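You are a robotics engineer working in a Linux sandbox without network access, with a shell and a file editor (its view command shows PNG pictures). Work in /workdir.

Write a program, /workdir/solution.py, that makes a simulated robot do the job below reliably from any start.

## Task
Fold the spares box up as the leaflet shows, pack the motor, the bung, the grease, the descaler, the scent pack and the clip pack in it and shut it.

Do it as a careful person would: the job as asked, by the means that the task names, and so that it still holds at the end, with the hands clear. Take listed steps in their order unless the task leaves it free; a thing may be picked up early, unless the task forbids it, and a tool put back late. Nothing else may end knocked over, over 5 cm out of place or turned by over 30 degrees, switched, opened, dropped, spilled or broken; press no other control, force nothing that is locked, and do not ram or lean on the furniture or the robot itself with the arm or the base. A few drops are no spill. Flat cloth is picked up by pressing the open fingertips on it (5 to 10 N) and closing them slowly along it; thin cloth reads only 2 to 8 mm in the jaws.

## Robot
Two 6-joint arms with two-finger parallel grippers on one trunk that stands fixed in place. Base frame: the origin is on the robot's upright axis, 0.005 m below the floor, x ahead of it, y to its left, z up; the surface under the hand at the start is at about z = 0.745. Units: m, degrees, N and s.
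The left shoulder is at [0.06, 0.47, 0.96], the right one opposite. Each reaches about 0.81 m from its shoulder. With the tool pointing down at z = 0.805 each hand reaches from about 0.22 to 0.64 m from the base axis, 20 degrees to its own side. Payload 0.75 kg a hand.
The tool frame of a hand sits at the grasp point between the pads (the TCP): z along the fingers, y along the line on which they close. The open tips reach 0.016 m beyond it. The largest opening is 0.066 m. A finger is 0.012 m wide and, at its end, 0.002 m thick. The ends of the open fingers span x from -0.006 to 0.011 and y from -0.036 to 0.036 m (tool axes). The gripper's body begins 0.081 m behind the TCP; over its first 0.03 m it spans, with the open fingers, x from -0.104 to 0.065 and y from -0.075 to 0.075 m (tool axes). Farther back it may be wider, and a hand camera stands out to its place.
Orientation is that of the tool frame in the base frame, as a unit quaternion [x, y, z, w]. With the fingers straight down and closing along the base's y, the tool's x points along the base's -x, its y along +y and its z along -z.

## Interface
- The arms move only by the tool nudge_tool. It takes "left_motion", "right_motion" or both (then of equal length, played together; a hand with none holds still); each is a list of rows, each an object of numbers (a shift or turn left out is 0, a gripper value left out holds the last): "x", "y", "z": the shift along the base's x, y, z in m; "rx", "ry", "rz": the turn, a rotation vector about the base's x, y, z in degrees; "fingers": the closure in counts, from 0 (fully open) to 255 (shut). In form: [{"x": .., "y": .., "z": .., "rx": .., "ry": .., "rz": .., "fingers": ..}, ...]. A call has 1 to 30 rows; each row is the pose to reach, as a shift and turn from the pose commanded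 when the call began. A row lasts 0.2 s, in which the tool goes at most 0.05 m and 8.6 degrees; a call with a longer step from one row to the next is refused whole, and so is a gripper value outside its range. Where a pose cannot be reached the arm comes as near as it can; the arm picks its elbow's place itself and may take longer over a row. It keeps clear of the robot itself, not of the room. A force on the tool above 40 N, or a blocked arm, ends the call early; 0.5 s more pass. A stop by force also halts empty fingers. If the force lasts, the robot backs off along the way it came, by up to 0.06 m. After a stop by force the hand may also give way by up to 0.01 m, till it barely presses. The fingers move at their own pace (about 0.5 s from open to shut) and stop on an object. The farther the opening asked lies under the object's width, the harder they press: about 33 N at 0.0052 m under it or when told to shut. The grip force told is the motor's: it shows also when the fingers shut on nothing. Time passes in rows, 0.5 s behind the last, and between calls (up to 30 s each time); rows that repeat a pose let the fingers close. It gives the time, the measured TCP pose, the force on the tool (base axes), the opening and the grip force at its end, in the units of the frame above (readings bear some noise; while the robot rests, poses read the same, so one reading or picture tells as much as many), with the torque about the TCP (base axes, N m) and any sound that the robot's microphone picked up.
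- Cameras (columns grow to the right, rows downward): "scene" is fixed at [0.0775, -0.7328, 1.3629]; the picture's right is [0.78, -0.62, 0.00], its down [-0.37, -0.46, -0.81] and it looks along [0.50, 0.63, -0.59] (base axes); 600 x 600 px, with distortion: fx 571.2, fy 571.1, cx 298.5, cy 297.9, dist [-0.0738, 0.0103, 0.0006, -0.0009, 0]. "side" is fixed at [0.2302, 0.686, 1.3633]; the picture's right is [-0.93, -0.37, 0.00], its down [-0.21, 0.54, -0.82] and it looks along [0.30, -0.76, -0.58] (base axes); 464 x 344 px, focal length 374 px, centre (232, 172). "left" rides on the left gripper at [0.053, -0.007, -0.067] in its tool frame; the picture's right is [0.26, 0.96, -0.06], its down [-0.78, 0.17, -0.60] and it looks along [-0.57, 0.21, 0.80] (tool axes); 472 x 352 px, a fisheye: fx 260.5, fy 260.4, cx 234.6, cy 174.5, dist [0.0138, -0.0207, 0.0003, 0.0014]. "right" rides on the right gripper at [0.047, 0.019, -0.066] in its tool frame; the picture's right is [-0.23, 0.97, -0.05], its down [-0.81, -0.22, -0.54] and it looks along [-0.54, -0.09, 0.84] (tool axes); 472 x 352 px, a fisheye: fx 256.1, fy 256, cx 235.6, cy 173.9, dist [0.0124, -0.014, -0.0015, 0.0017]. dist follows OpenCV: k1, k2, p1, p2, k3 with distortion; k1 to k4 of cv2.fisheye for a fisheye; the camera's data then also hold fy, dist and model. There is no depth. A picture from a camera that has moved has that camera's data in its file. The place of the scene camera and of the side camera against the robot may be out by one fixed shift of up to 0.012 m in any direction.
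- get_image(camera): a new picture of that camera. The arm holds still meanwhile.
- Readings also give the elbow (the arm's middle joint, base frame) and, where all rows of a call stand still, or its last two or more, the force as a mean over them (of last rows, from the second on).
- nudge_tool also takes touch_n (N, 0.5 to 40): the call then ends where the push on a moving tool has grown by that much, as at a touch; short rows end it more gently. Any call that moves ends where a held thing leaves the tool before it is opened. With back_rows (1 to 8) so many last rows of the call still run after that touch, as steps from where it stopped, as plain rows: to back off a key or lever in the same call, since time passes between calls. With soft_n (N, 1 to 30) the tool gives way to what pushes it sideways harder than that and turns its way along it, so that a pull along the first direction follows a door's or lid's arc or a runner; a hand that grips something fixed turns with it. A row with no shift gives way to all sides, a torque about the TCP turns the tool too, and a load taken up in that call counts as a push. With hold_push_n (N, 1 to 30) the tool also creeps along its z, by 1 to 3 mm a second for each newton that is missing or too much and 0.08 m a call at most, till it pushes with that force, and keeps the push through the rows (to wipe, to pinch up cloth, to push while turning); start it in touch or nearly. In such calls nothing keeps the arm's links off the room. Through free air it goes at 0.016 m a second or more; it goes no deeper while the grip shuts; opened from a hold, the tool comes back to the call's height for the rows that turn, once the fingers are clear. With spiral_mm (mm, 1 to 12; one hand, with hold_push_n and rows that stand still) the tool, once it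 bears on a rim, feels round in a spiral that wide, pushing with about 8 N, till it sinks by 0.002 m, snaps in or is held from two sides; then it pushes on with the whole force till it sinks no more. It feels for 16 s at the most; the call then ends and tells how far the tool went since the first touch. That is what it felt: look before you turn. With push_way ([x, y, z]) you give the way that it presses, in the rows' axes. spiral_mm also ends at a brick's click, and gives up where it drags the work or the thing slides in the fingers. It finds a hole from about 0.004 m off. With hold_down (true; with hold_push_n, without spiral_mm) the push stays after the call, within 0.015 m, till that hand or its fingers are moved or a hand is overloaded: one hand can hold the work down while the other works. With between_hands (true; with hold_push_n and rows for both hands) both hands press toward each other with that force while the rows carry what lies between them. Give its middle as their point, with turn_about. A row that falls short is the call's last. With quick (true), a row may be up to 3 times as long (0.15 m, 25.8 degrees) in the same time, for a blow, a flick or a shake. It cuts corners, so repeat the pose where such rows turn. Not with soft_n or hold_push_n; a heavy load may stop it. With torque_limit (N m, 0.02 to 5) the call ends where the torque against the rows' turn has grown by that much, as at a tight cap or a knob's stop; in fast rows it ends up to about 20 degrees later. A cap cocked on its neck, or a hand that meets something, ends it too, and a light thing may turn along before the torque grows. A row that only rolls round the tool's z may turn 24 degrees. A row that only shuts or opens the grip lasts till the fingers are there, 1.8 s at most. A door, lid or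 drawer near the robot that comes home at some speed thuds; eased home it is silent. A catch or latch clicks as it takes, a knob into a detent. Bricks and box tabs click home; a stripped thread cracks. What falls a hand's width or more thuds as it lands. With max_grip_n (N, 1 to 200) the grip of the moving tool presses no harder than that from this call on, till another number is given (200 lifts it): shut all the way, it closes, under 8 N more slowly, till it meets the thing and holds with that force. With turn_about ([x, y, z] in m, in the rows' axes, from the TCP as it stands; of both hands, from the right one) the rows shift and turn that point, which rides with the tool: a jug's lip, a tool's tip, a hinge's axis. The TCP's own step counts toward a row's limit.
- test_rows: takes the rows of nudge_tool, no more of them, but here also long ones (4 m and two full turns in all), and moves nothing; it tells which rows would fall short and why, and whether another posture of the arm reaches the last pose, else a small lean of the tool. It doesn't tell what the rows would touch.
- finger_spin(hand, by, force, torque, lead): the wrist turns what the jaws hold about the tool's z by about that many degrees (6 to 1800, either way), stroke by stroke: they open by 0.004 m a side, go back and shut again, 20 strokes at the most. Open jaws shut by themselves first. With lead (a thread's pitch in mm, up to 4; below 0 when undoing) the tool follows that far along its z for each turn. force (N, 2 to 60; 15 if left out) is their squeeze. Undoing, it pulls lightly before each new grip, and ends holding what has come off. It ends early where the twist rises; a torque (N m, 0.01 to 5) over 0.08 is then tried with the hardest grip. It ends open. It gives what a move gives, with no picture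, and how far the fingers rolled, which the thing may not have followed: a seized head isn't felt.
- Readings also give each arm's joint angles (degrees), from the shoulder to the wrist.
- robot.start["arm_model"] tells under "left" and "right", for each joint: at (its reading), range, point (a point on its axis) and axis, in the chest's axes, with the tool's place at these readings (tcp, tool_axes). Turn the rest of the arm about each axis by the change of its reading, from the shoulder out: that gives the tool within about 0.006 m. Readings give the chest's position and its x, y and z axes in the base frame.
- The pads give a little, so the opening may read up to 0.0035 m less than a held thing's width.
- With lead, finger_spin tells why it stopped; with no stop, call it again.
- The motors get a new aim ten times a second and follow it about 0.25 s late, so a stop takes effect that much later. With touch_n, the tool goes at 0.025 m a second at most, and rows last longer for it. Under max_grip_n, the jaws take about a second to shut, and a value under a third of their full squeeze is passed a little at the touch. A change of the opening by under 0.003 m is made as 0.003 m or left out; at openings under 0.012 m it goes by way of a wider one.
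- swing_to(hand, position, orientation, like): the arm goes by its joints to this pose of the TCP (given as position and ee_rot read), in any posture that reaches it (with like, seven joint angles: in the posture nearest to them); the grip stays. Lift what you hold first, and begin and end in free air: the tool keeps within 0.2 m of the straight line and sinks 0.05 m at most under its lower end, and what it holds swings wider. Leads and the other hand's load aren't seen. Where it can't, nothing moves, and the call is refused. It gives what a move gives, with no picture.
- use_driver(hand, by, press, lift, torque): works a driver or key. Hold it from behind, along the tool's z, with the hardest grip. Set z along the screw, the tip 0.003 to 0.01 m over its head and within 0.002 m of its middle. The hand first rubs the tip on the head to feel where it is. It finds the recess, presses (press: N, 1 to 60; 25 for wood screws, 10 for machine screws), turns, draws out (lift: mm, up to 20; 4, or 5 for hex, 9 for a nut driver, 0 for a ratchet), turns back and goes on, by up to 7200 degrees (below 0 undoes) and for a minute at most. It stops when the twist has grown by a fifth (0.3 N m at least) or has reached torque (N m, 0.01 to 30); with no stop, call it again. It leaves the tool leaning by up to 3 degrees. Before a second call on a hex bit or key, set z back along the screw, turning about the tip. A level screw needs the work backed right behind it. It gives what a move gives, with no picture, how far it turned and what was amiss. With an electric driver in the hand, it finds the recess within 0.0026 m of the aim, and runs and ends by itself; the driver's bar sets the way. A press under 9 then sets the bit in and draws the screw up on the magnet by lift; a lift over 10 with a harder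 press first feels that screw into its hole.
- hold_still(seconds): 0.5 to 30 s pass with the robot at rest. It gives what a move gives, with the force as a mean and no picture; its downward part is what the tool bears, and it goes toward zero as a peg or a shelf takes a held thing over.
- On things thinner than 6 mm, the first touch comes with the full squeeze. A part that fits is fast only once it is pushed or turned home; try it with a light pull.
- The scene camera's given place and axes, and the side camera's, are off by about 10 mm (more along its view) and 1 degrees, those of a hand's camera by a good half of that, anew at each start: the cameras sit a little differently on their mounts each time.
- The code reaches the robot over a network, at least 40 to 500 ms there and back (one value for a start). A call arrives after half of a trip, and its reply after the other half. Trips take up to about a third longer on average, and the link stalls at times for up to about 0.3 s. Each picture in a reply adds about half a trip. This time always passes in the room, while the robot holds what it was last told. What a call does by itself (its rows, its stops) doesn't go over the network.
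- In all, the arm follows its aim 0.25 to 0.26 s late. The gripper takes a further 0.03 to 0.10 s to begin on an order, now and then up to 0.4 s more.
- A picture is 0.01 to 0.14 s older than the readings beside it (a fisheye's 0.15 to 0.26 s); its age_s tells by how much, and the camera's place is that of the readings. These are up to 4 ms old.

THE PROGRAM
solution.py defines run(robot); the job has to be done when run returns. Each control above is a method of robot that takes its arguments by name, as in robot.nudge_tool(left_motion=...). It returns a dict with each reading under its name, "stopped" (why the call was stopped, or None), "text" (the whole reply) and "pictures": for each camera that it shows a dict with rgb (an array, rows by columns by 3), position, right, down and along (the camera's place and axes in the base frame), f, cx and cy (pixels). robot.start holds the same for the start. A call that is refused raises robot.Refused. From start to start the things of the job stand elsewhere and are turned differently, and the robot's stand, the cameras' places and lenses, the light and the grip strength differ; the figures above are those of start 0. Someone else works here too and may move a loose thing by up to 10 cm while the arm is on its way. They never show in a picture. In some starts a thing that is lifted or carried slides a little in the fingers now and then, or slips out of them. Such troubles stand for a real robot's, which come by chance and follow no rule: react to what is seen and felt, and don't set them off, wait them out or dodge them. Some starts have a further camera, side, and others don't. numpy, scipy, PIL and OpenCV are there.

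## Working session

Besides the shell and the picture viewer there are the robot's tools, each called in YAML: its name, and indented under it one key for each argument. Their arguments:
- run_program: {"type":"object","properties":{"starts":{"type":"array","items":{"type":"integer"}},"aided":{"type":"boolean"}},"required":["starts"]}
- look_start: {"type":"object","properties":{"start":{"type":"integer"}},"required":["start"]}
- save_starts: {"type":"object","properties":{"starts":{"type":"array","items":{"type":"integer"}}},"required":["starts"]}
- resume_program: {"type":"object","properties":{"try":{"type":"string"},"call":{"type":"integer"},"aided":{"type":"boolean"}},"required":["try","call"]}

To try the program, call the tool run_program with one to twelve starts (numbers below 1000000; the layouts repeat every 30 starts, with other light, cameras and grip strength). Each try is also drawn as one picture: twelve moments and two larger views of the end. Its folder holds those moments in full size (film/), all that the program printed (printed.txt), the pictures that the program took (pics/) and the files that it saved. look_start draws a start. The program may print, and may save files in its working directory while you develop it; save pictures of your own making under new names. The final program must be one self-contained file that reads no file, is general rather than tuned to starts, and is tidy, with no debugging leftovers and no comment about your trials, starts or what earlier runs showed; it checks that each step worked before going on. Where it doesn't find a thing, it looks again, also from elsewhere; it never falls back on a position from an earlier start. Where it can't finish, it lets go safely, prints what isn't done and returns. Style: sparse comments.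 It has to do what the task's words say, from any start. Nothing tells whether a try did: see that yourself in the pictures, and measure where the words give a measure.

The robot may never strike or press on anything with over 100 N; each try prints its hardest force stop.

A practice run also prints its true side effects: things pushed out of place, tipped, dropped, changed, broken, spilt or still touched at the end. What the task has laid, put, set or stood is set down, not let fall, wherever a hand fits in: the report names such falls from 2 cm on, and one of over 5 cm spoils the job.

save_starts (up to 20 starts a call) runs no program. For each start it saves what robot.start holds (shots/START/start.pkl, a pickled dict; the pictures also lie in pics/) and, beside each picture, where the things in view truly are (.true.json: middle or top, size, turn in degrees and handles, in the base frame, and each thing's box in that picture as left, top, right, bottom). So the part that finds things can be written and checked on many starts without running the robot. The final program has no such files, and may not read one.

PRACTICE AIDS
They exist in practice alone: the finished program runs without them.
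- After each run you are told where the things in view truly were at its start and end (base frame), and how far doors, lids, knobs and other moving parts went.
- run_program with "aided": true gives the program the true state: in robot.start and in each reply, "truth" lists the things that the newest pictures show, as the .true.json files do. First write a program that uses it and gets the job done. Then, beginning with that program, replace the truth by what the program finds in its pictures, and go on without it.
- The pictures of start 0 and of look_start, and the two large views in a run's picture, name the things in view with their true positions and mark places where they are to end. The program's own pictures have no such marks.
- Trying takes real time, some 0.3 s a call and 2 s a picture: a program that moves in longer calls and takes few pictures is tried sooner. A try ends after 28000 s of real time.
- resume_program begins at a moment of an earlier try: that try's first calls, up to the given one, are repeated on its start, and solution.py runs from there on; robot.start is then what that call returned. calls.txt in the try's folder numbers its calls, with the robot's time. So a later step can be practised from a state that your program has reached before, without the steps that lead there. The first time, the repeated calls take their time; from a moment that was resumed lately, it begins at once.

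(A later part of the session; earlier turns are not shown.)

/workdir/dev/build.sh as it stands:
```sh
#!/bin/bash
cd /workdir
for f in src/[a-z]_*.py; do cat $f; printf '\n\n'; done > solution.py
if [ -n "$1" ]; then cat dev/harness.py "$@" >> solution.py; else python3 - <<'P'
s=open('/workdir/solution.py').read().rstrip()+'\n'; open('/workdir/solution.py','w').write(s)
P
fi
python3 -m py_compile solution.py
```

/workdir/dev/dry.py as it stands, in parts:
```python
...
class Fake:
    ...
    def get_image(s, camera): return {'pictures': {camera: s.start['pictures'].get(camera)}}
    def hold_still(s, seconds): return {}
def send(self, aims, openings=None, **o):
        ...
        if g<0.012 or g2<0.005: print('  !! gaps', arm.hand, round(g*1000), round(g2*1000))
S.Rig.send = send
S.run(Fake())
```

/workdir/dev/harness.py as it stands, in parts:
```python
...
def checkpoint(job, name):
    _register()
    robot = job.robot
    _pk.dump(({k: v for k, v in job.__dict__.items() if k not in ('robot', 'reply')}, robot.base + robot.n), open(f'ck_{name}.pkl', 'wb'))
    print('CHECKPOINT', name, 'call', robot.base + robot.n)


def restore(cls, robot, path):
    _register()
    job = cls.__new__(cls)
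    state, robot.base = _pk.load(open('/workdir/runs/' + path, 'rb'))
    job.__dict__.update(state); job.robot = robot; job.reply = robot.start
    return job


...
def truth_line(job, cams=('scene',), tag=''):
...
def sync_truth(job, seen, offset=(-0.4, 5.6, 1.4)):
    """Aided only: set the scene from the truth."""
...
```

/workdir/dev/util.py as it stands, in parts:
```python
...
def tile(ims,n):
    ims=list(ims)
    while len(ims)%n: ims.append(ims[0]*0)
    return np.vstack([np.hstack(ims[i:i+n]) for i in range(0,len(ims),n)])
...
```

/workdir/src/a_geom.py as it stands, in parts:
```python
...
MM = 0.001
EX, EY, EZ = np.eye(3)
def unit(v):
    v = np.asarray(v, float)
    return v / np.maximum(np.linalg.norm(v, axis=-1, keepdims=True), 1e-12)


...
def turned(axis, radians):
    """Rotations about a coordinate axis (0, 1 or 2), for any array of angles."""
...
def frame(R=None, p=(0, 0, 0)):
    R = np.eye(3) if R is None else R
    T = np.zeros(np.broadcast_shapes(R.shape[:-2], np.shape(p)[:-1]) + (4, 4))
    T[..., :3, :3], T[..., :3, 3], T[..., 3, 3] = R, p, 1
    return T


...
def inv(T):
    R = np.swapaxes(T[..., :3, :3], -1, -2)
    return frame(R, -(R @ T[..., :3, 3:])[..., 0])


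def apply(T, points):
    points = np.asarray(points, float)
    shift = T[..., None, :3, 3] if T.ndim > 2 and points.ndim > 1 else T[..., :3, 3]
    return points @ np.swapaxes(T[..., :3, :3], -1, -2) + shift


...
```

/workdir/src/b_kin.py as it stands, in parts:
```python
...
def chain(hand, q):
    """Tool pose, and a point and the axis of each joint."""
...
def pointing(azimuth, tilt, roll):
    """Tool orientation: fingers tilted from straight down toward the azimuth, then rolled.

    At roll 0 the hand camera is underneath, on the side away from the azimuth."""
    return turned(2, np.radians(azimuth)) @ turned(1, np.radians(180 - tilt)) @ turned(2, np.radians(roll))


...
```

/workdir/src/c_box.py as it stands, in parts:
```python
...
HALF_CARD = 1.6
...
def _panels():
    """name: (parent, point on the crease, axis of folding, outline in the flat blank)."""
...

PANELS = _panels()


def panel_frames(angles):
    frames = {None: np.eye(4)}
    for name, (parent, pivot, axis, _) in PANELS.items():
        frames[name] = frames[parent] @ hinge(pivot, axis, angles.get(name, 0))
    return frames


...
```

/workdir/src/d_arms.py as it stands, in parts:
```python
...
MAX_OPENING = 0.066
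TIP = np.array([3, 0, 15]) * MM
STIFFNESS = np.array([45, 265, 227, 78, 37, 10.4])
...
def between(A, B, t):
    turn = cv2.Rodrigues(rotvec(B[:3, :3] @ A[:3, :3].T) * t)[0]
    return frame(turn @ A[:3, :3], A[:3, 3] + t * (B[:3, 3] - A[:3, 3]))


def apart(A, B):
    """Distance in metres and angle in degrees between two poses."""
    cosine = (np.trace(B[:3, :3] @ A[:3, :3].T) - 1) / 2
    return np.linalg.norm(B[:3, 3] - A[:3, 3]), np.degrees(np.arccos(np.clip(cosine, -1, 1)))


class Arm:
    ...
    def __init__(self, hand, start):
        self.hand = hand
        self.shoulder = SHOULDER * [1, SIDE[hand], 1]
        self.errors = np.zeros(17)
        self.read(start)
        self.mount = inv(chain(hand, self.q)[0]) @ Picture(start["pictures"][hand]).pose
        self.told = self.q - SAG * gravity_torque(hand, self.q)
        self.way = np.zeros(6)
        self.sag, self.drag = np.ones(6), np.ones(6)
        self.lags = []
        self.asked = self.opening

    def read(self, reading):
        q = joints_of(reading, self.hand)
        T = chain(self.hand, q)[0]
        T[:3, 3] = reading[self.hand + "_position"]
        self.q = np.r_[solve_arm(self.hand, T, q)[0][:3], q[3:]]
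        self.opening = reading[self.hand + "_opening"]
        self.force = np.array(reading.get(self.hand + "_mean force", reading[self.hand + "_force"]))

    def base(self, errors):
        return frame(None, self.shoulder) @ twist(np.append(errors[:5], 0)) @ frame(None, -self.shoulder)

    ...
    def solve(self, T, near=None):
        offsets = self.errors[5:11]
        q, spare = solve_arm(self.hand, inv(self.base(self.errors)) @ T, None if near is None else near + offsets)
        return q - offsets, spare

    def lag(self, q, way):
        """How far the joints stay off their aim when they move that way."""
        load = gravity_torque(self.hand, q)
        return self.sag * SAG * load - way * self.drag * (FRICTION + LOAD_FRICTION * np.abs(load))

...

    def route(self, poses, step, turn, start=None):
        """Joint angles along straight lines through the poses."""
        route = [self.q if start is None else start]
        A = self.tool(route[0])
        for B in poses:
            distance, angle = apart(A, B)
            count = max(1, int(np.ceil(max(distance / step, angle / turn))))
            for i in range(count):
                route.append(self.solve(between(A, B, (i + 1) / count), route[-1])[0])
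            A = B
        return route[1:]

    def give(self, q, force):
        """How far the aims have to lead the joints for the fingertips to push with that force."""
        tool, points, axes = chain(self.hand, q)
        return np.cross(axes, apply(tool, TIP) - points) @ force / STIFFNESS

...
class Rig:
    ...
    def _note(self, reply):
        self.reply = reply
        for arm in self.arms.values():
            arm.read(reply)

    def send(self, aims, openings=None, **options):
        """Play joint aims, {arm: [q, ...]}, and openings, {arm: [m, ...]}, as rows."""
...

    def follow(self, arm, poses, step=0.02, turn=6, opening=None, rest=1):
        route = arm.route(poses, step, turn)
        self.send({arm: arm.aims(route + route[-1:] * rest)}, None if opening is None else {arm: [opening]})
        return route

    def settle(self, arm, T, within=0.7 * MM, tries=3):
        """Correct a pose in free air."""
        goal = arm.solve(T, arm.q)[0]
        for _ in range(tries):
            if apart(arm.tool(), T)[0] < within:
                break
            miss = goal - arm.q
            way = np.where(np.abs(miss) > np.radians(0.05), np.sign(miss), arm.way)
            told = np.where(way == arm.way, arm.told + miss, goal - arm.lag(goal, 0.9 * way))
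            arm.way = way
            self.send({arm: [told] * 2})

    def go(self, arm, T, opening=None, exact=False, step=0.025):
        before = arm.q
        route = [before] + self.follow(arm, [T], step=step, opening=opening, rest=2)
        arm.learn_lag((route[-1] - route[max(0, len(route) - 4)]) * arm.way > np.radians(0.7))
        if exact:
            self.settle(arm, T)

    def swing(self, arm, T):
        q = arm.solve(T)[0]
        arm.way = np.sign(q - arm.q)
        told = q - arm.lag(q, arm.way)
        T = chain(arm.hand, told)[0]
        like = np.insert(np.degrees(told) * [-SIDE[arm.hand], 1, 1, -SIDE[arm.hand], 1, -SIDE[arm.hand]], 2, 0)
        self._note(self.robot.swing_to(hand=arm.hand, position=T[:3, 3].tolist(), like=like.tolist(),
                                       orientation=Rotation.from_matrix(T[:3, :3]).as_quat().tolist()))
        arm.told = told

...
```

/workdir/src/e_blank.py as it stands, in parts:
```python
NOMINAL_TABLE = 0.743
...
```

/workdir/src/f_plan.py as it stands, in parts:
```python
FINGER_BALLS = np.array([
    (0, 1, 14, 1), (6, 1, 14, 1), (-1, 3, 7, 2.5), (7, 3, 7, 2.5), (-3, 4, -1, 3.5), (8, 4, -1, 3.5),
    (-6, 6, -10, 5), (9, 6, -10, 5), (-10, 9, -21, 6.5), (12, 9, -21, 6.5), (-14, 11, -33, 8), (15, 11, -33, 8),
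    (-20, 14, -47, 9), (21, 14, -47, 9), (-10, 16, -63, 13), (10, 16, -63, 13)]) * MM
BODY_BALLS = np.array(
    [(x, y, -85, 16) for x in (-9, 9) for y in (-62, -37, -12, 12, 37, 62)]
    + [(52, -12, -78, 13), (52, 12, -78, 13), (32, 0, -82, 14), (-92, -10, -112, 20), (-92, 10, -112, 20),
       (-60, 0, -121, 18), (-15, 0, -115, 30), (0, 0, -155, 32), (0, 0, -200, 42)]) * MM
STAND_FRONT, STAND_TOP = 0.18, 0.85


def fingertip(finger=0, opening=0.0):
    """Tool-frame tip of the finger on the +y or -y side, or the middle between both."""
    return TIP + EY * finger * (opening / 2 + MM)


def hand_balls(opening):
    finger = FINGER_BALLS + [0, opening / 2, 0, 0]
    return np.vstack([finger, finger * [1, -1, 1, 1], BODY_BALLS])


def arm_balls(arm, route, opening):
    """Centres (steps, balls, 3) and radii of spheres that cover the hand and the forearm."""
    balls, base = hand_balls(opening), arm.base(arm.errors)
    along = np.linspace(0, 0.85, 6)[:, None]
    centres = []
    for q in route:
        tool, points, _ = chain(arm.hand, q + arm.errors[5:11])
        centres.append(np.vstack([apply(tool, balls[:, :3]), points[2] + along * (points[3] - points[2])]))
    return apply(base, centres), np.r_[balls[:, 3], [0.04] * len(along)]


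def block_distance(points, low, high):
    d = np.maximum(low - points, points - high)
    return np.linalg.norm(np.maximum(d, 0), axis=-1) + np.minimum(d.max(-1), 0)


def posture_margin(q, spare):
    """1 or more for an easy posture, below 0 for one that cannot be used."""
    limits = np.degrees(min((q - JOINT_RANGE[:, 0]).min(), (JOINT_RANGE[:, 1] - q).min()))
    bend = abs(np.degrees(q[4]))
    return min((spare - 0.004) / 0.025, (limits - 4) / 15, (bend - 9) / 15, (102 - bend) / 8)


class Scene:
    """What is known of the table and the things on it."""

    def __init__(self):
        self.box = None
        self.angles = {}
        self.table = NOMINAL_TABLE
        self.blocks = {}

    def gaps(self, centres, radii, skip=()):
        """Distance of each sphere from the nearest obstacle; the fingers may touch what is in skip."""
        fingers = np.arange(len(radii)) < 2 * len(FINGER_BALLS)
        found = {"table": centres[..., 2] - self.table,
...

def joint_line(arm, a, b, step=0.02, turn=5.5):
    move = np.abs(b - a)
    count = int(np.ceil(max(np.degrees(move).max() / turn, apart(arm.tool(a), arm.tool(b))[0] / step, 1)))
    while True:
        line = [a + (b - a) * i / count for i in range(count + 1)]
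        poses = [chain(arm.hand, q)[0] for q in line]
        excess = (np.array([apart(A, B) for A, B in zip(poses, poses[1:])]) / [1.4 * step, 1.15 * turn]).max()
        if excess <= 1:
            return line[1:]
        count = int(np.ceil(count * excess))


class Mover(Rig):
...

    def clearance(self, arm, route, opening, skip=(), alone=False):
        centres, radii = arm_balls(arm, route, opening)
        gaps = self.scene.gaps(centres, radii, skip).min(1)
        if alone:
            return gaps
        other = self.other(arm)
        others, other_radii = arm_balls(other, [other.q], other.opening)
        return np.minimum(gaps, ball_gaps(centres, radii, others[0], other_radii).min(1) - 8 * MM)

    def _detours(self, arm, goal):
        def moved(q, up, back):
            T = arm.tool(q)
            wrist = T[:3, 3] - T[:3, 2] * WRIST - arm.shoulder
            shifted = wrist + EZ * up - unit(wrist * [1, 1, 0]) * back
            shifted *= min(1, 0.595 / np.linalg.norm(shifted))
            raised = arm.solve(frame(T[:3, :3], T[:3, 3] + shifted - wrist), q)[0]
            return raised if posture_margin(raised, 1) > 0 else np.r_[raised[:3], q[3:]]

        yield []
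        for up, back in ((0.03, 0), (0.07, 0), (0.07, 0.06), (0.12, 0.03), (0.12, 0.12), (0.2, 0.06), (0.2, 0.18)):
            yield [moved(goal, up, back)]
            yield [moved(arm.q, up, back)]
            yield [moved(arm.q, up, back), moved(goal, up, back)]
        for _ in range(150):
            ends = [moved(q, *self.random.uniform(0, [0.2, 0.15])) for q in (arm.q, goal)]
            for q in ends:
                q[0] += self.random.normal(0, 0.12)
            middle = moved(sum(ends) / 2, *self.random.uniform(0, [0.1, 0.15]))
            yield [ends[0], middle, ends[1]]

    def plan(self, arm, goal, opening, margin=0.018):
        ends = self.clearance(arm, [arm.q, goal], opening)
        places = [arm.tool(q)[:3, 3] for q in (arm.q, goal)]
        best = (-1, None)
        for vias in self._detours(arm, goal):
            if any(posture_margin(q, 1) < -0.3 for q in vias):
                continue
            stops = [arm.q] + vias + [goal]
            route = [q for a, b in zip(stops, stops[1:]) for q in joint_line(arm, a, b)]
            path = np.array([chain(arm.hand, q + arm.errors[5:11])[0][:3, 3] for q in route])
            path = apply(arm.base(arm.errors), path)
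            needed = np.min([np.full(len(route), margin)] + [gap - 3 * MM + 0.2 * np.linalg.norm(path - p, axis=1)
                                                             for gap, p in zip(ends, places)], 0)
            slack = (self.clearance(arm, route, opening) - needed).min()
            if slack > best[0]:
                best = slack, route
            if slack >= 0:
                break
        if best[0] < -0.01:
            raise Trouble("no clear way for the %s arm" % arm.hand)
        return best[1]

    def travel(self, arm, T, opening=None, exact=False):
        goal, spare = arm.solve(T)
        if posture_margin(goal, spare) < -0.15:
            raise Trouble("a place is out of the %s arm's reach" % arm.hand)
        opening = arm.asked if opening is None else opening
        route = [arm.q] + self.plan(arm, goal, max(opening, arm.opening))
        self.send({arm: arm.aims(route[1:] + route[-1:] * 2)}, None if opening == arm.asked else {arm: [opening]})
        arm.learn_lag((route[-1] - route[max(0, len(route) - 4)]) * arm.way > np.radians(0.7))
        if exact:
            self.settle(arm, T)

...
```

```bash
cd /workdir && python3 - <<'E'
p='src/f_plan.py'; s=open(p).read()
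a=s.index('def fingertip'); b=s.index('def joint_line')
s=s[:a]+'''def hand_balls(opening):
    finger = FINGER_BALLS + [0, opening / 2, 0, 0]
    return np.vstack([finger, finger * [1, -1, 1, 1], BODY_BALLS])


def finger_edges(finger, opening):
    """Tip corners and edge directions of the finger on the +y or -y side, or of both as one (0)."""
    flanks = [(finger, 0, 0.087), (finger, 2 * MM, 0.4)] if finger else [(-1, 2 * MM, 0.4), (1, 2 * MM, 0.4)]
    corners = [(TIP[0] + x * 5 * MM, s * (opening / 2 + y), 16 * MM) for x in (-1, 1) for s, y, _ in flanks]
    return np.array(corners), np.array([(0.35 * x, s * slope, -1) for x in (-1, 1) for s, _, slope in flanks])


def arm_balls(arm, route, opening):
    """Centres (..., balls, 3) and radii of spheres that cover the hand and the forearm."""
    balls = hand_balls(opening)
    tool, points, _ = chain(arm.hand, np.asarray(route) + arm.errors[5:11])
    forearm = points[..., 2:3, :] + FOREARM_BALLS[:, None] * (points[..., 3:4, :] - points[..., 2:3, :])
    centres = np.concatenate([apply(tool, balls[:, :3]), forearm], -2)
    return apply(arm.base(arm.errors), centres), np.r_[balls[:, 3], [0.04] * len(FOREARM_BALLS)]


def block_distance(points, low, high):
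    d = np.maximum(low - points, points - high)
    outside = np.maximum(d, 0)
    return (np.sqrt(np.einsum("...i,...i", outside, outside))
            + np.minimum(np.maximum(np.maximum(d[..., 0], d[..., 1]), d[..., 2]), 0))


class Scene:
    """What is known of the table and the things on it."""

    def __init__(self):
        self.box = None
        self.angles = dict.fromkeys(PANELS, 0.0)
        self.table = NOMINAL_TABLE
        self.blocks = {}

    def crease(self, name, angles=None):
        """Frame of a panel's crease: x out along the unfolded panel, y its inner normal, z the axis."""
        parent = panel_frames({**self.angles, **(angles or {})})[PANELS[name][0]]
        return self.box @ parent @ CREASES[name]

    def gaps(self, centres, radii, angles=None, touched=(), finger=0):
        """Distance of each sphere from the nearest obstacle; the finger may meet what is touched."""
        blocks = {"table": (np.eye(4), [-9, -9, 0], [9, 9, self.table]),
                  "stand": (np.eye(4), [-1, -1, 0], [STAND_FRONT, 1, STAND_TOP]), **self.blocks}
        if self.box is not None:
            frames = panel_frames({**self.angles, **(angles or {})})
            blocks.update({name: (self.box @ frames[name], *SLABS[name]) for name in PANELS})
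        exempt = np.zeros(len(radii))
        exempt[len(FINGER_BALLS) * (finger < 0):len(FINGER_BALLS) * (2 - (finger > 0))] = 1
        nearest = np.ones(centres.shape[:-1])
        for name, (pose, low, high) in blocks.items():
            distance = block_distance(apply(inv(pose), centres.reshape(-1, 3)), low, high).reshape(nearest.shape)
            nearest = np.minimum(nearest, distance + exempt * (name in touched))
        return nearest - radii


def ball_gaps(centres, radii, others, other_radii):
    other_radii = np.broadcast_to(other_radii, others.shape[:-1]).ravel()
    others = others.reshape(-1, 3)
    squares = (centres ** 2).sum(-1)[..., None] + (others ** 2).sum(-1) - 2 * centres @ others.T
    return (np.sqrt(np.maximum(squares, 0)) - other_radii).min(-1) - radii


'''+s[b:]
s=s.replace("STAND_FRONT, STAND_TOP","FOREARM_BALLS = np.linspace(0, 0.85, 6)\nCOMFORT = np.r_[np.tile(5 * MM - 0.08 * FINGER_BALLS[:, 2], 2), [12 * MM] * (len(BODY_BALLS) + len(FOREARM_BALLS))]\nSTAND_FRONT, STAND_TOP",1)
s=s.replace('''        line = [a + (b - a) * i / count for i in range(count + 1)]
        poses = [chain(arm.hand, q)[0] for q in line]
        excess = (np.array([apart(A, B) for A, B in zip(poses, poses[1:])]) / [1.4 * step, 1.15 * turn]).max()
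''','''        line = np.linspace(a, b, count + 1)
        poses = chain(arm.hand, line)[0]
        excess = (np.transpose(apart(poses[:-1], poses[1:])) / [1.4 * step, 1.15 * turn]).max()
''')
a=s.index('    def clearance'); b=s.index('    def _detours')
s=s[:a]+'''    def clearance(self, arm, route, opening):
        balls, other = arm_balls(arm, route, opening), self.other(arm)
        return np.minimum(self.scene.gaps(*balls),
                          ball_gaps(*balls, *arm_balls(other, other.q, other.opening)) - 8 * MM).min(-1)

    def reachable(self, arm, point):
        """The orientations with which the fingertips can be brought to a point."""
        return ORIENTATIONS[posture_margin(*arm.solve(frame(ORIENTATIONS, point - ORIENTATIONS @ TIP))) > -0.4]

    def choose(self, arm, paths, merit, opening, states=None, touched=(), finger=0, avoid=None, floor=-np.inf):
        """Index and score of the best of many paths (paths, steps, 4, 4); states are the folds at each step."""
        def bonus(margin):
            return np.where(margin > 0, -2 * (1 - np.minimum(margin, 1)) ** 2, -np.inf)

        q, spare = arm.solve(paths, arm.solve(paths[:, paths.shape[1] // 2])[0][:, None])
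        scores = merit + bonus(posture_margin(q, spare).min(1)) - 0.1 * (q[..., 3] ** 2).max(1)
        order = np.argsort(-scores)
        best = None, floor
        for first in range(0, min(len(order), 4000), 100):
            batch = order[first:first + 100]
            batch = batch[scores[batch] > best[1]]
            room = np.ones(len(batch))
            for k in range(paths.shape[1]):
                if len(batch):
                    balls = arm_balls(arm, q[batch, k], opening)
                    gaps = self.scene.gaps(*balls, states and states[k], touched, finger)
                    if avoid:
                        gaps = np.minimum(gaps, (ball_gaps(*balls, *avoid) - 12 * MM) * COMFORT / (25 * MM))
                    room = np.minimum(room, (gaps / COMFORT).min(1))
                    batch, room = (v[scores[batch] + bonus(room) > best[1]] for v in (batch, room))
            if len(batch):
                rated = scores[batch] + bonus(room)
                best = batch[rated.argmax()], rated.max()
        return best

'''+s[b:]
s=s.replace('''            path = np.array([chain(arm.hand, q + arm.errors[5:11])[0][:3, 3] for q in route])
            path = apply(arm.base(arm.errors), path)
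''','''            path = arm.tool(np.array(route))[:, :3, 3]
''')
s=s.replace('''    def travel(self, arm, T, opening=None, exact=False):
        goal, spare = arm.solve(T)
        if posture_margin(goal, spare) < -0.15:''','''    def travel(self, arm, T, opening=None, exact=False, near=None):
        goal, spare = arm.solve(T, near)
        if posture_margin(goal, spare) < -0.3:''')
open(p,'w').write(s)

p='src/c_box.py'; s=open(p).read()
s=s.replace('''PANELS = _panels()
''','''PANELS = _panels()
SLABS = {name: (np.append(outline.min(0), -HALF_CARD * MM), np.append(outline.max(0), HALF_CARD * MM))
         for name, (_, _, _, outline) in PANELS.items()}
CREASES = {name: frame(np.column_stack([np.cross(EZ, axis), EZ, axis]), pivot)
           for name, (_, pivot, axis, _) in PANELS.items()}
''')
open(p,'w').write(s)

p='src/d_arms.py'; s=open(p).read()
s=s.replace('''    cosine = (np.trace(B[:3, :3] @ A[:3, :3].T) - 1) / 2
    return np.linalg.norm(B[:3, 3] - A[:3, 3]), np.degrees''','''    cosine = ((A[..., :3, :3] * B[..., :3, :3]).sum((-1, -2)) - 1) / 2
    return np.linalg.norm(B[..., :3, 3] - A[..., :3, 3], axis=-1), np.degrees''')
s=s.replace('''        self.asked = self.opening
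''','''        self.asked = self.opening
        self.push = np.zeros(3)
''')
a=s.index('    def route('); b=s.index('    def give')
s=s[:a]+'''    def route(self, poses, forces, step, turn):
        """Joint angles and pushes along straight lines through the poses."""
        route, pushes, A = [self.q], [self.push], self.tool()
        for B, force in zip(poses, forces):
            distance, angle = apart(A, B)
            count = max(1, int(np.ceil(max(distance / step, angle / turn, np.linalg.norm(force - pushes[-1]) / 4))))
            pushes += list(np.linspace(pushes[-1], force, count + 1)[1:])
            for i in range(count):
                route.append(self.solve(between(A, B, (i + 1) / count), route[-1])[0])
            A = B
        return route[1:], pushes[1:]

'''+s[b:]
a=s.index('    def follow('); b=s.index('    def settle')
s=s[:a]+'''    def follow(self, arm, poses, forces=np.zeros(3), step=0.01, turn=6, opening=None, rest=1):
        """Go through the poses in straight lines while the fingertips push with the forces."""
        route, pushes = arm.route(poses, np.broadcast_to(forces, (len(poses), 3)), step, turn)
        aims = [a + arm.give(q, push) for a, q, push in zip(arm.aims(route), route, pushes)]
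        self.send({arm: aims + aims[-1:] * rest}, None if opening is None else {arm: [opening]})
        arm.push = pushes[-1]

    def lean(self, arm, force):
        """Push on what the fingertips rest against."""
        lead = arm.give(arm.q, force)
        arm.way = np.clip(lead / np.radians(0.2), -1, 1)
        goal = arm.q - arm.lag(arm.q, arm.way) + lead
        self.send({arm: [*np.linspace(arm.told, goal, 4)[1:], goal]})
        arm.push = force

    def wait(self, seconds):
        self._note(self.robot.hold_still(seconds=seconds))

'''+s[b:]
a=s.index('    def go('); b=s.index('    def swing')
s=s[:a]+s[b:]
open(p,'w').write(s)
E
cat > src/i_strokes.py <<'E'
CREASE_MOMENT = 0.75


def lowest(R, corners):
    """For each orientation, the corner that lies lowest."""
    heights = R[..., 2, :] @ corners.T
    weights = np.exp((heights.min(-1, keepdims=True) - heights) / (0.5 * MM))
    return weights @ corners / weights.sum(-1, keepdims=True)


def placed(R, tool_points, places):
    return frame(R, places - (R @ tool_points[..., None])[..., 0])


def pairs(R, options):
    """Every orientation with every option."""
    options = np.asarray(options, float)
    return np.repeat(R, len(options), 0), np.tile(options, (len(R),) + (1,) * (options.ndim - 1))


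def extent(crease, names):
    """Low and high corner of flat panels in the frame of a crease."""
    points = np.vstack([np.insert(PANELS[name][3], 2, 0, 1) for name in names])
    points = apply(inv(CREASES[crease]), points)
    return points.min(0), points.max(0)


def moment(name):
    low, high = extent(name, [name])
    return CREASE_MOMENT * (high[2] - low[2])


def sprung_back(angle):
    return max(0, 0.64 * (angle - 15))


class Stroke:
    """A planned path of one hand."""

    def __init__(self, arm, poses, opening, score, **more):
        self.arm, self.poses, self.opening, self.score = arm, poses, opening, score
        self.route = arm.solve(poses, arm.solve(poses[len(poses) // 2])[0])[0]
        self.balls = arm_balls(arm, self.route, opening)
        self.__dict__.update(more)


class Folder(Surveyor):
    """Holding the card down, prying panels off the table and bending them."""

    def standing(self, arm):
        return arm_balls(arm, arm.q, arm.opening)

    def begin(self, stroke, exact=False):
        self.travel(stroke.arm, stroke.poses[0], stroke.opening, exact, stroke.route[0])

    def plan_hold(self, arm, spots, strokes=(), liked=None):
        """Fingertips on one of the spots of the bottom, clear of the other hand's strokes."""
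        spots = np.insert(np.array(spots, float), 2, HALF_CARD, 1) * MM
        R = self.reachable(arm, apply(self.scene.box, spots.mean(0)))
        R, spots = pairs(R[R[:, 2, 2] < -0.6], spots)
        down = placed(R, lowest(R, finger_edges(0, 0)[0]), apply(self.scene.box, spots))
        merit = R[:, 2, 2] - 8 * np.linalg.norm(spots[:, :2] - (spots[0, :2] if liked is None else liked), axis=1)
        states = [{}] + [state for stroke in strokes for state in stroke.states[::-2]]
        avoid = (np.vstack([s.balls[0] for s in strokes]), strokes[0].balls[1]) if strokes else None
        i, score = self.choose(arm, np.stack([frame(None, EZ * 0.015) @ down] + [down] * len(states), 1), merit, 0,
                               [{}] + states, ("table", "bottom"), 0, avoid)
        return i is not None and Stroke(arm, np.array([frame(None, EZ * 0.015) @ down[i], down[i]]), 0, score)

    def hold(self, stroke, force):
        self.begin(stroke)
        self.follow(stroke.arm, stroke.poses[1:], step=0.006, rest=0)
        self.lean(stroke.arm, -EZ * force)

    def let_go(self, arm):
        self.follow(arm, [arm.tool(), frame(None, EZ * 0.015) @ arm.tool()])

    def plan_pry(self, arm, name, rim, spots, angle, avoid=None):
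        """One finger presses on the cut edge of the flat panel rim and carries it round the crease."""
        H, length = self.scene.crease(name), extent(name, [rim])[1][0]
        angles = np.linspace(0, angle, 4)
        ring = turned(2, np.radians(angles)) @ [length, -MM, 0]
        steps = np.vstack([[length + 7 * MM, 12 * MM, 0], [length + 7 * MM, -HALF_CARD * MM, 0], ring])
        states = [{name: a} for a in [0, 0, *angles]]
        options = self.reachable(arm, apply(H, [length, 0, np.mean(spots) * MM]))
        best = None
        for finger in (-1, 1):
            corners, _ = finger_edges(finger, MAX_OPENING)
            face = options @ unit([0, -finger, -0.087]) @ H[:3, :3]
            R, along = pairs(options[(face[:, 0] < -0.7) & (face[:, 1] > 0.1) & (face[:, 1] < 0.55)], spots)
            face = R @ unit([0, -finger, -0.087]) @ H[:3, :3]
            tips = lowest(R, corners[::2])
            places = apply(H, steps + along[:, None, None] * EZ * MM)
            paths = placed(R[:, None], tips[:, None], places)
            edges = (R @ finger_edges(finger, 0)[1][::2].T).transpose(0, 2, 1) @ H[:3, :3]
            ahead = -((R @ (corners[::2].sum(0) - 2 * tips)[..., None])[..., 0] @ H[:3, 0])
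            merit = (-6 * (face[:, 1] - 0.27) ** 2 - 3 * face[:, 2] ** 2 - 0.005 * abs(along - spots[0])
                     - 8 * np.maximum(0, 0.1 - edges[..., 0].min(1)) - np.maximum(0, ahead / MM))
            i, score = self.choose(arm, paths, merit, MAX_OPENING, states, ("table", *PANELS), finger, avoid,
                                   best.score if best else -np.inf)
            if i is not None:
                best = Stroke(arm, paths[i], MAX_OPENING, score, name=name, states=states, tip=tips[i], angle=angle,
                              length=length)
        return best

    def pry(self, stroke, thrust):
        """True if the panel came along."""
        arm, H = stroke.arm, self.scene.crease(stroke.name)
        out = H[:3, 0]
        self.begin(stroke, exact=True)
        self.follow(arm, [frame(None, -EZ * MM) @ stroke.poses[1]], step=0.005, rest=0)
        self.lean(arm, -2 * EZ)
        level = frame(None, EZ * (apply(arm.tool(), stroke.tip) - apply(stroke.poses[2], stroke.tip)))
        self.follow(arm, [level @ stroke.poses[2]] * 2, [-2 * EZ - out, -2 * EZ - 3 * out], step=0.003, rest=0)
        self.lean(arm, -2 * EZ - thrust * out)
        start = apply(arm.tool(), stroke.tip)
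        if (start - apply(stroke.poses[2], stroke.tip)) @ out < -0.012:
            return False
        turns = H[:3, :3] @ turned(2, np.radians(np.linspace(0, stroke.angle, 7)[1:]))
        places = start + stroke.length * (turns[:, :, 0] - out)
        forces = turns @ [0, moment(stroke.name) / stroke.length, 0]
        forces -= turns[:, :, 0] * thrust * (1 + 0.7 * turns[:, 2:, 0])
        poses = placed(stroke.poses[2, :3, :3], stroke.tip, places)
        self.follow(arm, poses, forces, step=stroke.length / 14)
        worked = np.linalg.norm(apply(arm.tool(), stroke.tip) - places[-1]) < 0.015
        print("pry", stroke.name, (apply(arm.tool(), stroke.tip) - places[-1]) @ turns[-1] / MM,
              (start - apply(stroke.poses[2], stroke.tip)) @ H[:3, :3] / MM)
        self.follow(arm, [poses[-2], poses[-3], frame(None, turns[-3, :, 0] * 0.012) @ poses[-3]],
                    [forces[-2] / 2, 0 * EZ, 0 * EZ])
        self.scene.angles[stroke.name] = sprung_back(stroke.angle)
        return worked

    def plan_sweep(self, arm, name, panels, spots, angle, avoid=None, lead=12 * MM, fingers=(0, -1, 1)):
        """A finger pushes on the outer face of panels, at a spot (radius, place along the crease)."""
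        H, (low, high) = self.scene.crease(name), extent(name, panels)
        spots = np.array(spots, float) * MM
        start = self.scene.angles[name]
        angles = np.r_[start, start, np.linspace(start, angle, max(3, int((angle - start) / 22) + 2))]
        frames = H @ frame(turned(2, np.radians(angles)))
        states = [{name: a} for a in angles]
        options = self.reachable(arm, apply(frames[len(angles) // 2 + 1], np.insert(spots.mean(0), 1, 0)))
        best = None
        for finger in fingers:
            opening = MAX_OPENING * abs(finger)
            corners, edges = finger_edges(finger, opening)
            R, at = pairs(options, spots)
            local = frames[:, :3, :3].transpose(0, 2, 1) @ R[:, None]
            ends = (corners - corners.mean(0)) @ local.transpose(0, 1, 3, 2) + np.insert(at, 1, 0, 1)[:, None, None]
            ways = edges @ local.transpose(0, 1, 3, 2)
            runs = ((np.where(ways > 0, high, low) - ends) / (ways + 1e-9))[..., ::2].min(-1).clip(0, 0.07)
            back = (ends[..., 1] + np.maximum(ways[..., 1], 0) * runs).max(-1)
            slant = (back - ends[..., 1].max(-1)) / np.minimum(high[::2] - at, at - low[::2] + [1, 0]).min(1)[:, None]
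            places = np.stack(np.broadcast_arrays(at[:, :1], -back - HALF_CARD * MM, at[:, 1:]), -1)
            places[:, :2, 1] -= lead
            places = np.einsum("kij,nkj->nki", frames[:, :3, :3], places) + H[:3, 3]
            floor = self.scene.table + 2 * MM - (R[:, 2] @ (corners - corners.mean(0)).T).min(1)
            cramped = np.maximum(0, floor - places[:, 1, 2]) / lead
            places[:, :2, 2] += cramped[:, None] * lead
            places[:, 0] += unit(frames[0, :3, 0] * [1, 1, 0]) * 0.018 if frames[0, 2, 1] > 0.6 else -R[:, :, 2] * 0.02
            paths = placed(R[:, None], corners.mean(0), places)
            merit = np.where(cramped < 0.9, -0.6 * slant[:, 2] ** 2 - 0.6 * slant[:, -1] ** 2 - cramped ** 2, -np.inf)
            i, score = self.choose(arm, paths, merit - 0.1 * abs(finger), opening, states, ("table", *panels), finger,
                                   avoid, best.score if best else -np.inf)
            if i is not None:
                best = Stroke(arm, paths[i], opening, score, name=name, states=states, tip=corners.mean(0),
                              angles=angles, radius=at[i, 0], normals=frames[:, :3, 1], finger=finger, slant=slant[i])
        return best

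    def sweep(self, stroke, dwell=0, rest=None):
        """Bend, let the crease set, and ease off; gives the angle that was reached."""
        arm, angles = stroke.arm, stroke.angles
        forces = stroke.normals * moment(stroke.name) / stroke.radius * np.clip((angles - angles[0]) / 25, 0, 1)[:, None]
        self.begin(stroke)
        self.follow(arm, stroke.poses[1:], forces[1:], step=0.007)
        for _ in range(3):
            short = (apply(stroke.poses[-1], stroke.tip) - apply(arm.tool(), stroke.tip)) @ stroke.normals[-1]
            reached = angles[-1] - np.degrees(short / stroke.radius)
            print("sweep", stroke.name, round(reached), arm.push)
            if reached > angles[-1] - 3:
                break
            self.follow(arm, stroke.poses[-1:], arm.push + stroke.normals[-1] * min(1, short / 0.006))
        if dwell:
            self.wait(dwell)
        self.scene.angles[stroke.name] = reached
        return reached

    def ease_off(self, stroke):
        rest = sprung_back(self.scene.angles[stroke.name])
        last = max(2, int(np.searchsorted(stroke.angles, rest)) - 1)
        away = frame(None, -stroke.normals[last] * 0.004 - stroke.poses[last, :3, 2] * 0.015) @ stroke.poses[last]
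        self.follow(stroke.arm, [*stroke.poses[-2:last - 1:-1], away])
        self.scene.angles[stroke.name] = rest
E
cat > dev/tools.py <<'E'
def describe(job, s):
    if not s: print('   NO PLAN'); return s
    R = job.scene.box[:3, :3].T @ s.poses[-1][:3, :3]; z = R[:, 2]
    az, tilt = np.degrees(np.arctan2(z[1], z[0])), np.degrees(np.arccos(-z[2]))
    r = pointing(az, tilt, 0).T @ R
    print('   plan', s.arm.hand, getattr(s, 'name', 'hold'), 'az %.0f tilt %.0f roll %.0f open %.0f score %.2f' % (az, tilt, np.degrees(np.arctan2(r[1, 0], r[0, 0])), s.opening / MM, s.score),
          apply(inv(job.scene.box) @ s.poses[-1], getattr(s, 'tip', TIP)) / MM, np.degrees(s.route[-1]).round(), getattr(s, 'slant', np.zeros(3))[[2, -1]])
    return s


def where(job, arm, tip=TIP):
    return apply(inv(job.scene.box) @ arm.tool(), tip) / MM


def show(job, tag, cams=('side', 'right')):
    sync_truth(job, truth_line(job, cams, tag))


def fix(job):
    for arm in job.arms.values():
        arm.push = getattr(arm, 'push', np.zeros(3))
    job.scene.angles = {**dict.fromkeys(PANELS, 0.0), **job.scene.angles}
    return job, job.arms['left'], job.arms['right']
E
cat > dev/e9.py <<'E'
def experiment(robot):
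    job, L, R = fix(restore(Folder, robot, '007_start21/ck_cal.pkl'))
    t = _time.time()
    group = lambda s: [('side', s), ('front ear', s), ('back ear', s)]
    plans = []
    for s in (1, -1):
        plans.append(describe(job, job.plan_pry(R, ('side', s), ('side', s), [s * 20, s * 45, s * 65], 62)))
        job.scene.angles['side', s] = 30
        plans.append(describe(job, job.plan_sweep(R, ('side', s), group(s), [(44, s * 30), (44, s * 60)], 136)))
        job.scene.angles['side', s] = 0
    h = describe(job, job.plan_hold(L, [(0, 20), (0, 45), (0, 68)], plans))
    print('planned', _time.time() - t)
    job.hold(h, 22)
    for s in (1, -1):
        job.pry(describe(job, job.plan_pry(R, ('side', s), ('side', s), [s * 20, s * 45, s * 65], 62, job.standing(L))), 6)
        show(job, 'pried')
        st = describe(job, job.plan_sweep(R, ('side', s), group(s), [(44, s * 30), (44, s * 60)], 136, job.standing(L)))
        job.sweep(st, 10 if s > 0 else 30)
        if s < 0: job.wait(30)
        show(job, 'bent', ('right',))
        job.ease_off(st)
        show(job, 'free')
    checkpoint(job, 'sides')
E
sed -i 's/    def hold_still(s, seconds): return {}/    def hold_still(s, seconds): return {}\nS.Rig.wait = lambda self, seconds: None/' dev/dry.py
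dev/build.sh dev/tools.py dev/e9.py; python3 dev/dry.py 007_start21 51 | cut -c1-190
```

```text
   plan right ('side', 1) az 98 tilt 30 roll -165 open 66 score -0.64 [116.6 -65.   44.9] [ 36.  47.  71.  36.  50. 116.] [0. 0.]
   plan right ('side', 1) az 102 tilt 50 roll 15 open 66 score -1.42 [ 63.6 -60.   34.3] [  33.   44.   90.   72.   47. -103.] [0.7 0. ]
   plan right ('side', -1) az -49 tilt 10 roll -135 open 66 score -0.05 [-116.6  -20.    44.9] [ 65.  47.  65.  -7.  71. -16.] [0. 0.]
   plan right ('side', -1) az 93 tilt 60 roll -15 open 66 score -1.82 [-64.2 -60.   34.9] [ 38.  38. 111. -71. -47.  19.] [1. 0.]
   plan left hold az -102 tilt 40 roll -150 open 0 score -1.05 [-1.7 42.   5.7] [-38.  47.  88. -54.  46. -37.] [0. 0.]
planned 1.8818128108978271
  !! gaps left 475 -1
   plan right ('side', 1) az 98 tilt 30 roll -165 open 66 score -0.64 [116.6 -65.   44.9] [ 36.  47.  71.  36.  50. 116.] [0. 0.]
pried #53 box None 
   NO PLAN
Traceback (most recent call last):
  File "/workdir/solution.py", line 1133, in run
    experiment(r)
    ~~~~~~~~~~^^^
  File "/workdir/solution.py", line 1231, in experiment
    job.sweep(st, 10 if s > 0 else 30)
    ~~~~~~~~~^^^^^^^^^^^^^^^^^^^^^^^^^
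  File "/workdir/solution.py", line 1074, in sweep
    arm, angles = stroke.arm, stroke.angles
                  ^^^^^^^^^^
AttributeError: 'NoneType' object has no attribute 'arm'

real time 2
```

```bash
cd /workdir && sed -i 's/^S.Rig.send = send/S.Rig.send = send; S.STIFFNESS = S.STIFFNESS * 1e6/' dev/dry.py; python3 dev/dry.py 007_start21 51 | cut -c1-190 | tail -n +7
```

```text
   plan right ('side', 1) az 98 tilt 30 roll -165 open 66 score -0.64 [116.6 -65.   44.9] [ 36.  47.  71.  36.  50. 116.] [0. 0.]
pry ('side', 1) [-0.   0.1  0.1] [-0.2 -2.   0.1]
pried #53 box None 
   plan right ('side', 1) az 102 tilt 50 roll 15 open 66 score -1.41 [ 63.6 -60.   34.3] [  33.   44.   90.   72.   47. -103.] [0.7 0. ]
sweep ('side', 1) 136 [-1.8  0.1 -1.9]
bent #54 box None 
free #56 box None 
   plan right ('side', -1) az -49 tilt 10 roll -135 open 66 score -0.05 [-116.6  -20.    44.9] [ 65.  47.  65.  -7.  71. -16.] [0. 0.]
pry ('side', -1) [-0.  -0.1 -0.1] [ 0.1 -1.8 -0.2]
pried #58 box None 
   plan right ('side', -1) az 93 tilt 60 roll -15 open 66 score -1.82 [-64.2 -60.   34.9] [ 38.  38. 111. -71. -47.  19.] [1. 0.]
  !! posture right -0.49 [ 50.1  38.1 124.1 -47.1 -50.7  -1. ]
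  !! gaps right 127 4
sweep ('side', -1) 136 [ 1.8 -0.1 -1.9]
bent #59 box None 
free #61 box None 
CHECKPOINT sides call 61
real time 3
```

resume_program:
  try: "007_start21"
  call: 51
  aided: true

```text
start 21: the program ran to its end; ended at 186 s after 14 calls; force stops 0; side effects: spares is still touched; picture: runs/014_start21/film.png
truly, at the start (base frame, m): spares box middle [0.398, 0.012, 0.747], turned -2.0 degrees; motor middle [0.555, 0.48, 0.76], turned 17.0 degrees; spares box inside top [0.398, 0.013, 0.748], turned -2.0 degrees; bung middle [0.4, 0.423, 0.756], turned 64.0 degrees; grease middle [0.532, -0.232, 0.756], turned 166.0 degrees; descaler middle [0.581, 0.314, 0.757], turned 69.0 degrees; scent pack middle [0.711, -0.208, 0.758], turned 161.0 degrees; clip pack middle [0.424, -0.312, 0.754], turned -153.0 degrees; spares box wall top middle [0.392, -0.124, 0.747], turned to -0.0 degrees (shut 90.0, open 0.0); spares box front wall middle [0.393, -0.096, 0.747], turned to -0.0 degrees (shut 90.0, open 0.0); spares box left front ear middle [0.277, -0.091, 0.747], turned to -0.0 degrees (shut 90.0, open 0.0); spares box inner wall middle [0.391, -0.153, 0.747], turned to -0.0 degrees (shut 90.0, open 0.0); spares box left side middle [0.28, 0.016, 0.747], turned to -0.0 degrees (shut 90.0, open 0.0); spares box left back ear middle [0.285, 0.123, 0.747], turned to 0.0 degrees (shut 90.0, open 0.0); spares box left lid wing middle [0.299, 0.228, 0.747], turned to 0.0 degrees (shut 90.0, open 0.0); spares box right front ear middle [0.51, -0.1, 0.747], turned to -0.0 degrees (shut 90.0, open 0.0)
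truly, at the end (base frame, m): spares box middle [0.395, 0.011, 0.747], turned -4.0 degrees; motor middle [0.555, 0.48, 0.76], turned 17.0 degrees; spares box inside top [0.395, 0.013, 0.748], turned -4.0 degrees; bung middle [0.4, 0.423, 0.756], turned 64.0 degrees; grease middle [0.532, -0.232, 0.756], turned 166.0 degrees; descaler middle [0.581, 0.314, 0.757], turned 69.0 degrees; scent pack middle [0.711, -0.208, 0.758], turned 161.0 degrees; clip pack middle [0.424, -0.312, 0.754], turned -153.0 degrees; spares box back wall middle [0.402, 0.118, 0.747], turned to 0.0 degrees (shut 90.0, open 0.0); spares box right front ear middle [0.505, -0.104, 0.747], turned to 0.0 degrees (shut 90.0, open 0.0); spares box right side middle [0.512, 0.004, 0.747], turned to 0.0 degrees (shut 90.0, open 0.0); spares box right back ear middle [0.519, 0.11, 0.747], turned to 0.1 degrees (shut 90.0, open 0.0); spares box left side middle [0.278, 0.019, 0.747], turned to 0.0 degrees (shut 90.0, open 0.0); spares box front wall middle [0.388, -0.096, 0.747], turned to 0.0 degrees (shut 90.0, open 0.0); spares box left back ear middle [0.285, 0.126, 0.747], turned to 0.0 degrees (shut 90.0, open 0.0); spares box wall top middle [0.386, -0.125, 0.747], turned to -0.0 degrees (shut 90.0, open 0.0)
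truly, parts that move: spares box wall top turns from 90 (shut) to 0 (open) degrees: -0 at the start, -0 to -0 on the way, -0 at the end; spares box front wall turns from 90 (shut) to 0 (open) degrees: -0 at the start, -0 to -0 on the way, 0 at the end; spares box left front ear turns from 90 (shut) to 0 (open) degrees: -0 at the start, -0 to -0 on the way, -0 at the end; spares box inner wall turns from 90 (shut) to 0 (open) degrees: -0 at the start, -0 to -0 on the way, -0 at the end; spares box left side turns from 90 (shut) to 0 (open) degrees: -0 at the start, -0 to -0 on the way, 0 at the end; spares box left back ear turns from 90 (shut) to 0 (open) degrees: 0 at the start, 0 to 0 on the way, 0 at the end; spares box left lid wing turns from 90 (shut) to 0 (open) degrees: 0 at the start, 0 to 0 on the way, 0 at the end; spares box right front ear turns from 90 (shut) to 0 (open) degrees: -0 at the start, -0 to -0 on the way, 0 at the end
   plan right ('side', 1) az 98 tilt 30 roll -165 open 66 score -0.64 [116.6 -65.   44.9] [ 36.  47.  71.  36.  50. 116.] [0. 0.]
   plan right ('side', 1) az 102 tilt 50 roll 15 open 66 score -1.42 [ 63.6 -60.   34.3] [  33.   44.   90.   72.   47. -103.] [0.7 0. ]
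   plan right ('side', -1) az -49 tilt 10 roll -135 open 66 score -0.05 [-116.6  -20.    44.9] [ 65.  47.  65.  -7.  71. -16.] [0. 0.]
   plan right ('side', -1) az 93 tilt 60 roll -15 open 66 score -1.82 [-64.2 -60.   34.9] [ 38.  38. 111. -71. -47.  19.] [1. 0.]
   plan left hold az -102 tilt 40 roll -150 open 0 score -1.05 [-1.7 42.   5.7] [-38.  47.  88. -54.  46. -37.] [0. 0.]
planned 1.749272108078003
   plan right ('side', 1) az 98 tilt 30 roll -165 open 66 score -0.64 [116.6 -65.   44.9] [ 36.  47.  71.  36.  50. 116.] [0. 0.]
pry ('side', 1) [-38.4  30.7 -17.9] [-1.5  1.5  0.6]
pried #65 box (([-3.4,5.2,1.4]),-1,0) 
   NO PLAN
Traceback (most recent call last):
  File "solution.py", line 1133, in run
    experiment(r)
    ~~~~~~~~~~^^^
  File "solution.py", line 1231, in experiment
    job.sweep(st, 10 if s > 0 else 30)
    ~~~~~~~~~^^^^^^^^^^^^^^^^^^^^^^^^^
  File "solution.py", line 1074, in sweep
    arm, angles = stroke.arm, stroke.angles
                  ^^^^^^^^^^
AttributeError: 'NoneType' object has no attribute 'arm'

real time 47
```

```bash
cd /workdir && cat > dev/e10.py <<'E'
def wrist_force(job, arm):
    """Force the tip exerts, by least squares over the joints, weighted by their friction."""
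    tool, points, axes = chain(arm.hand, arm.q)
    J = np.cross(axes, apply(tool, TIP) - points)
    tau = (arm.told - arm.q + arm.lag(arm.q, arm.way * 0)) * STIFFNESS
    w = 1 / np.array([0.2, 1.5, 1.5, 0.2, 0.1, 0.1])
    return job.scene.box[:3, :3].T @ np.linalg.lstsq(J * w[:, None], tau * w, rcond=None)[0]


def experiment(robot):
    job, L, arm = fix(restore(Folder, robot, '007_start21/ck_cal.pkl'))
    job.hold(job.plan_hold(L, [(-40, 60)]), 25)
    checkpoint(job, 'held')
    for (az, tilt, roll, finger, y, thrust) in [(98, 30, -165, 1, -30, 6), (82, 48, 10, -1, -30, 6), (98, 30, -165, 1, -30, 9), (85, 30, -165, 1, -30, 6), (98, 30, 15, -1, -30, 6)]:
        H = job.scene.crease(('side', 1)); out = H[:3, 0]
        R = job.scene.box[:3, :3] @ pointing(az, tilt, roll)
        tip = lowest(R, finger_edges(finger, MAX_OPENING)[0][::2])
        P = lambda *p: placed(R, tip, apply(job.scene.box, np.array(p) * MM))
        say = lambda t: print('  ', t, where(job, arm, tip), wrist_force(job, arm), arm.force, arm.way)
        print(az, tilt, roll, thrust)
        job.travel(arm, P(150, y, 12), MAX_OPENING, True); say('air')
        job.follow(arm, [P(150, y, -2.6)], step=0.005, rest=0)
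        job.lean(arm, -2 * EZ); say('down'); z = where(job, arm, tip)[2]
        job.follow(arm, [P(143, y, z)] * 2, [-2 * EZ - out, -2 * EZ - 3 * out], step=0.003, rest=0); say('edge')
        job.lean(arm, -2 * EZ - thrust * out); say('lean'); p0 = where(job, arm, tip)
        robot.get_image(camera='right')
        for a in (5, 10, 15):
            c, s = np.cos(np.radians(a)), np.sin(np.radians(a))
            job.follow(arm, [P(*(p0 + 51.4 * np.array([c - 1, 0, s])))], job.scene.box[:3, :3] @ (-thrust * np.array([c, 0, s]) + 2.3 * min(1, a / 10) * np.array([-s, 0, c])), step=0.003)
            say(a); truth_line(job, ('right',), '     ')
            if where(job, arm, tip)[0] < 125: break
        job.follow(arm, [arm.tool(), P(150, y, 20)])
        show(job, 'off', ('right',))
E
dev/build.sh dev/tools.py dev/e10.py; python3 dev/dry.py 007_start21 51 | grep -v '^   [a-z0-9 ]' | cut -c1-190 | tail
```

```text
off #56 box None 
82 48 10 6
off #61 box None 
98 30 -165 9
off #66 box None 
85 30 -165 6
off #71 box None 
98 30 15 6
off #76 box None 
real time 0
```

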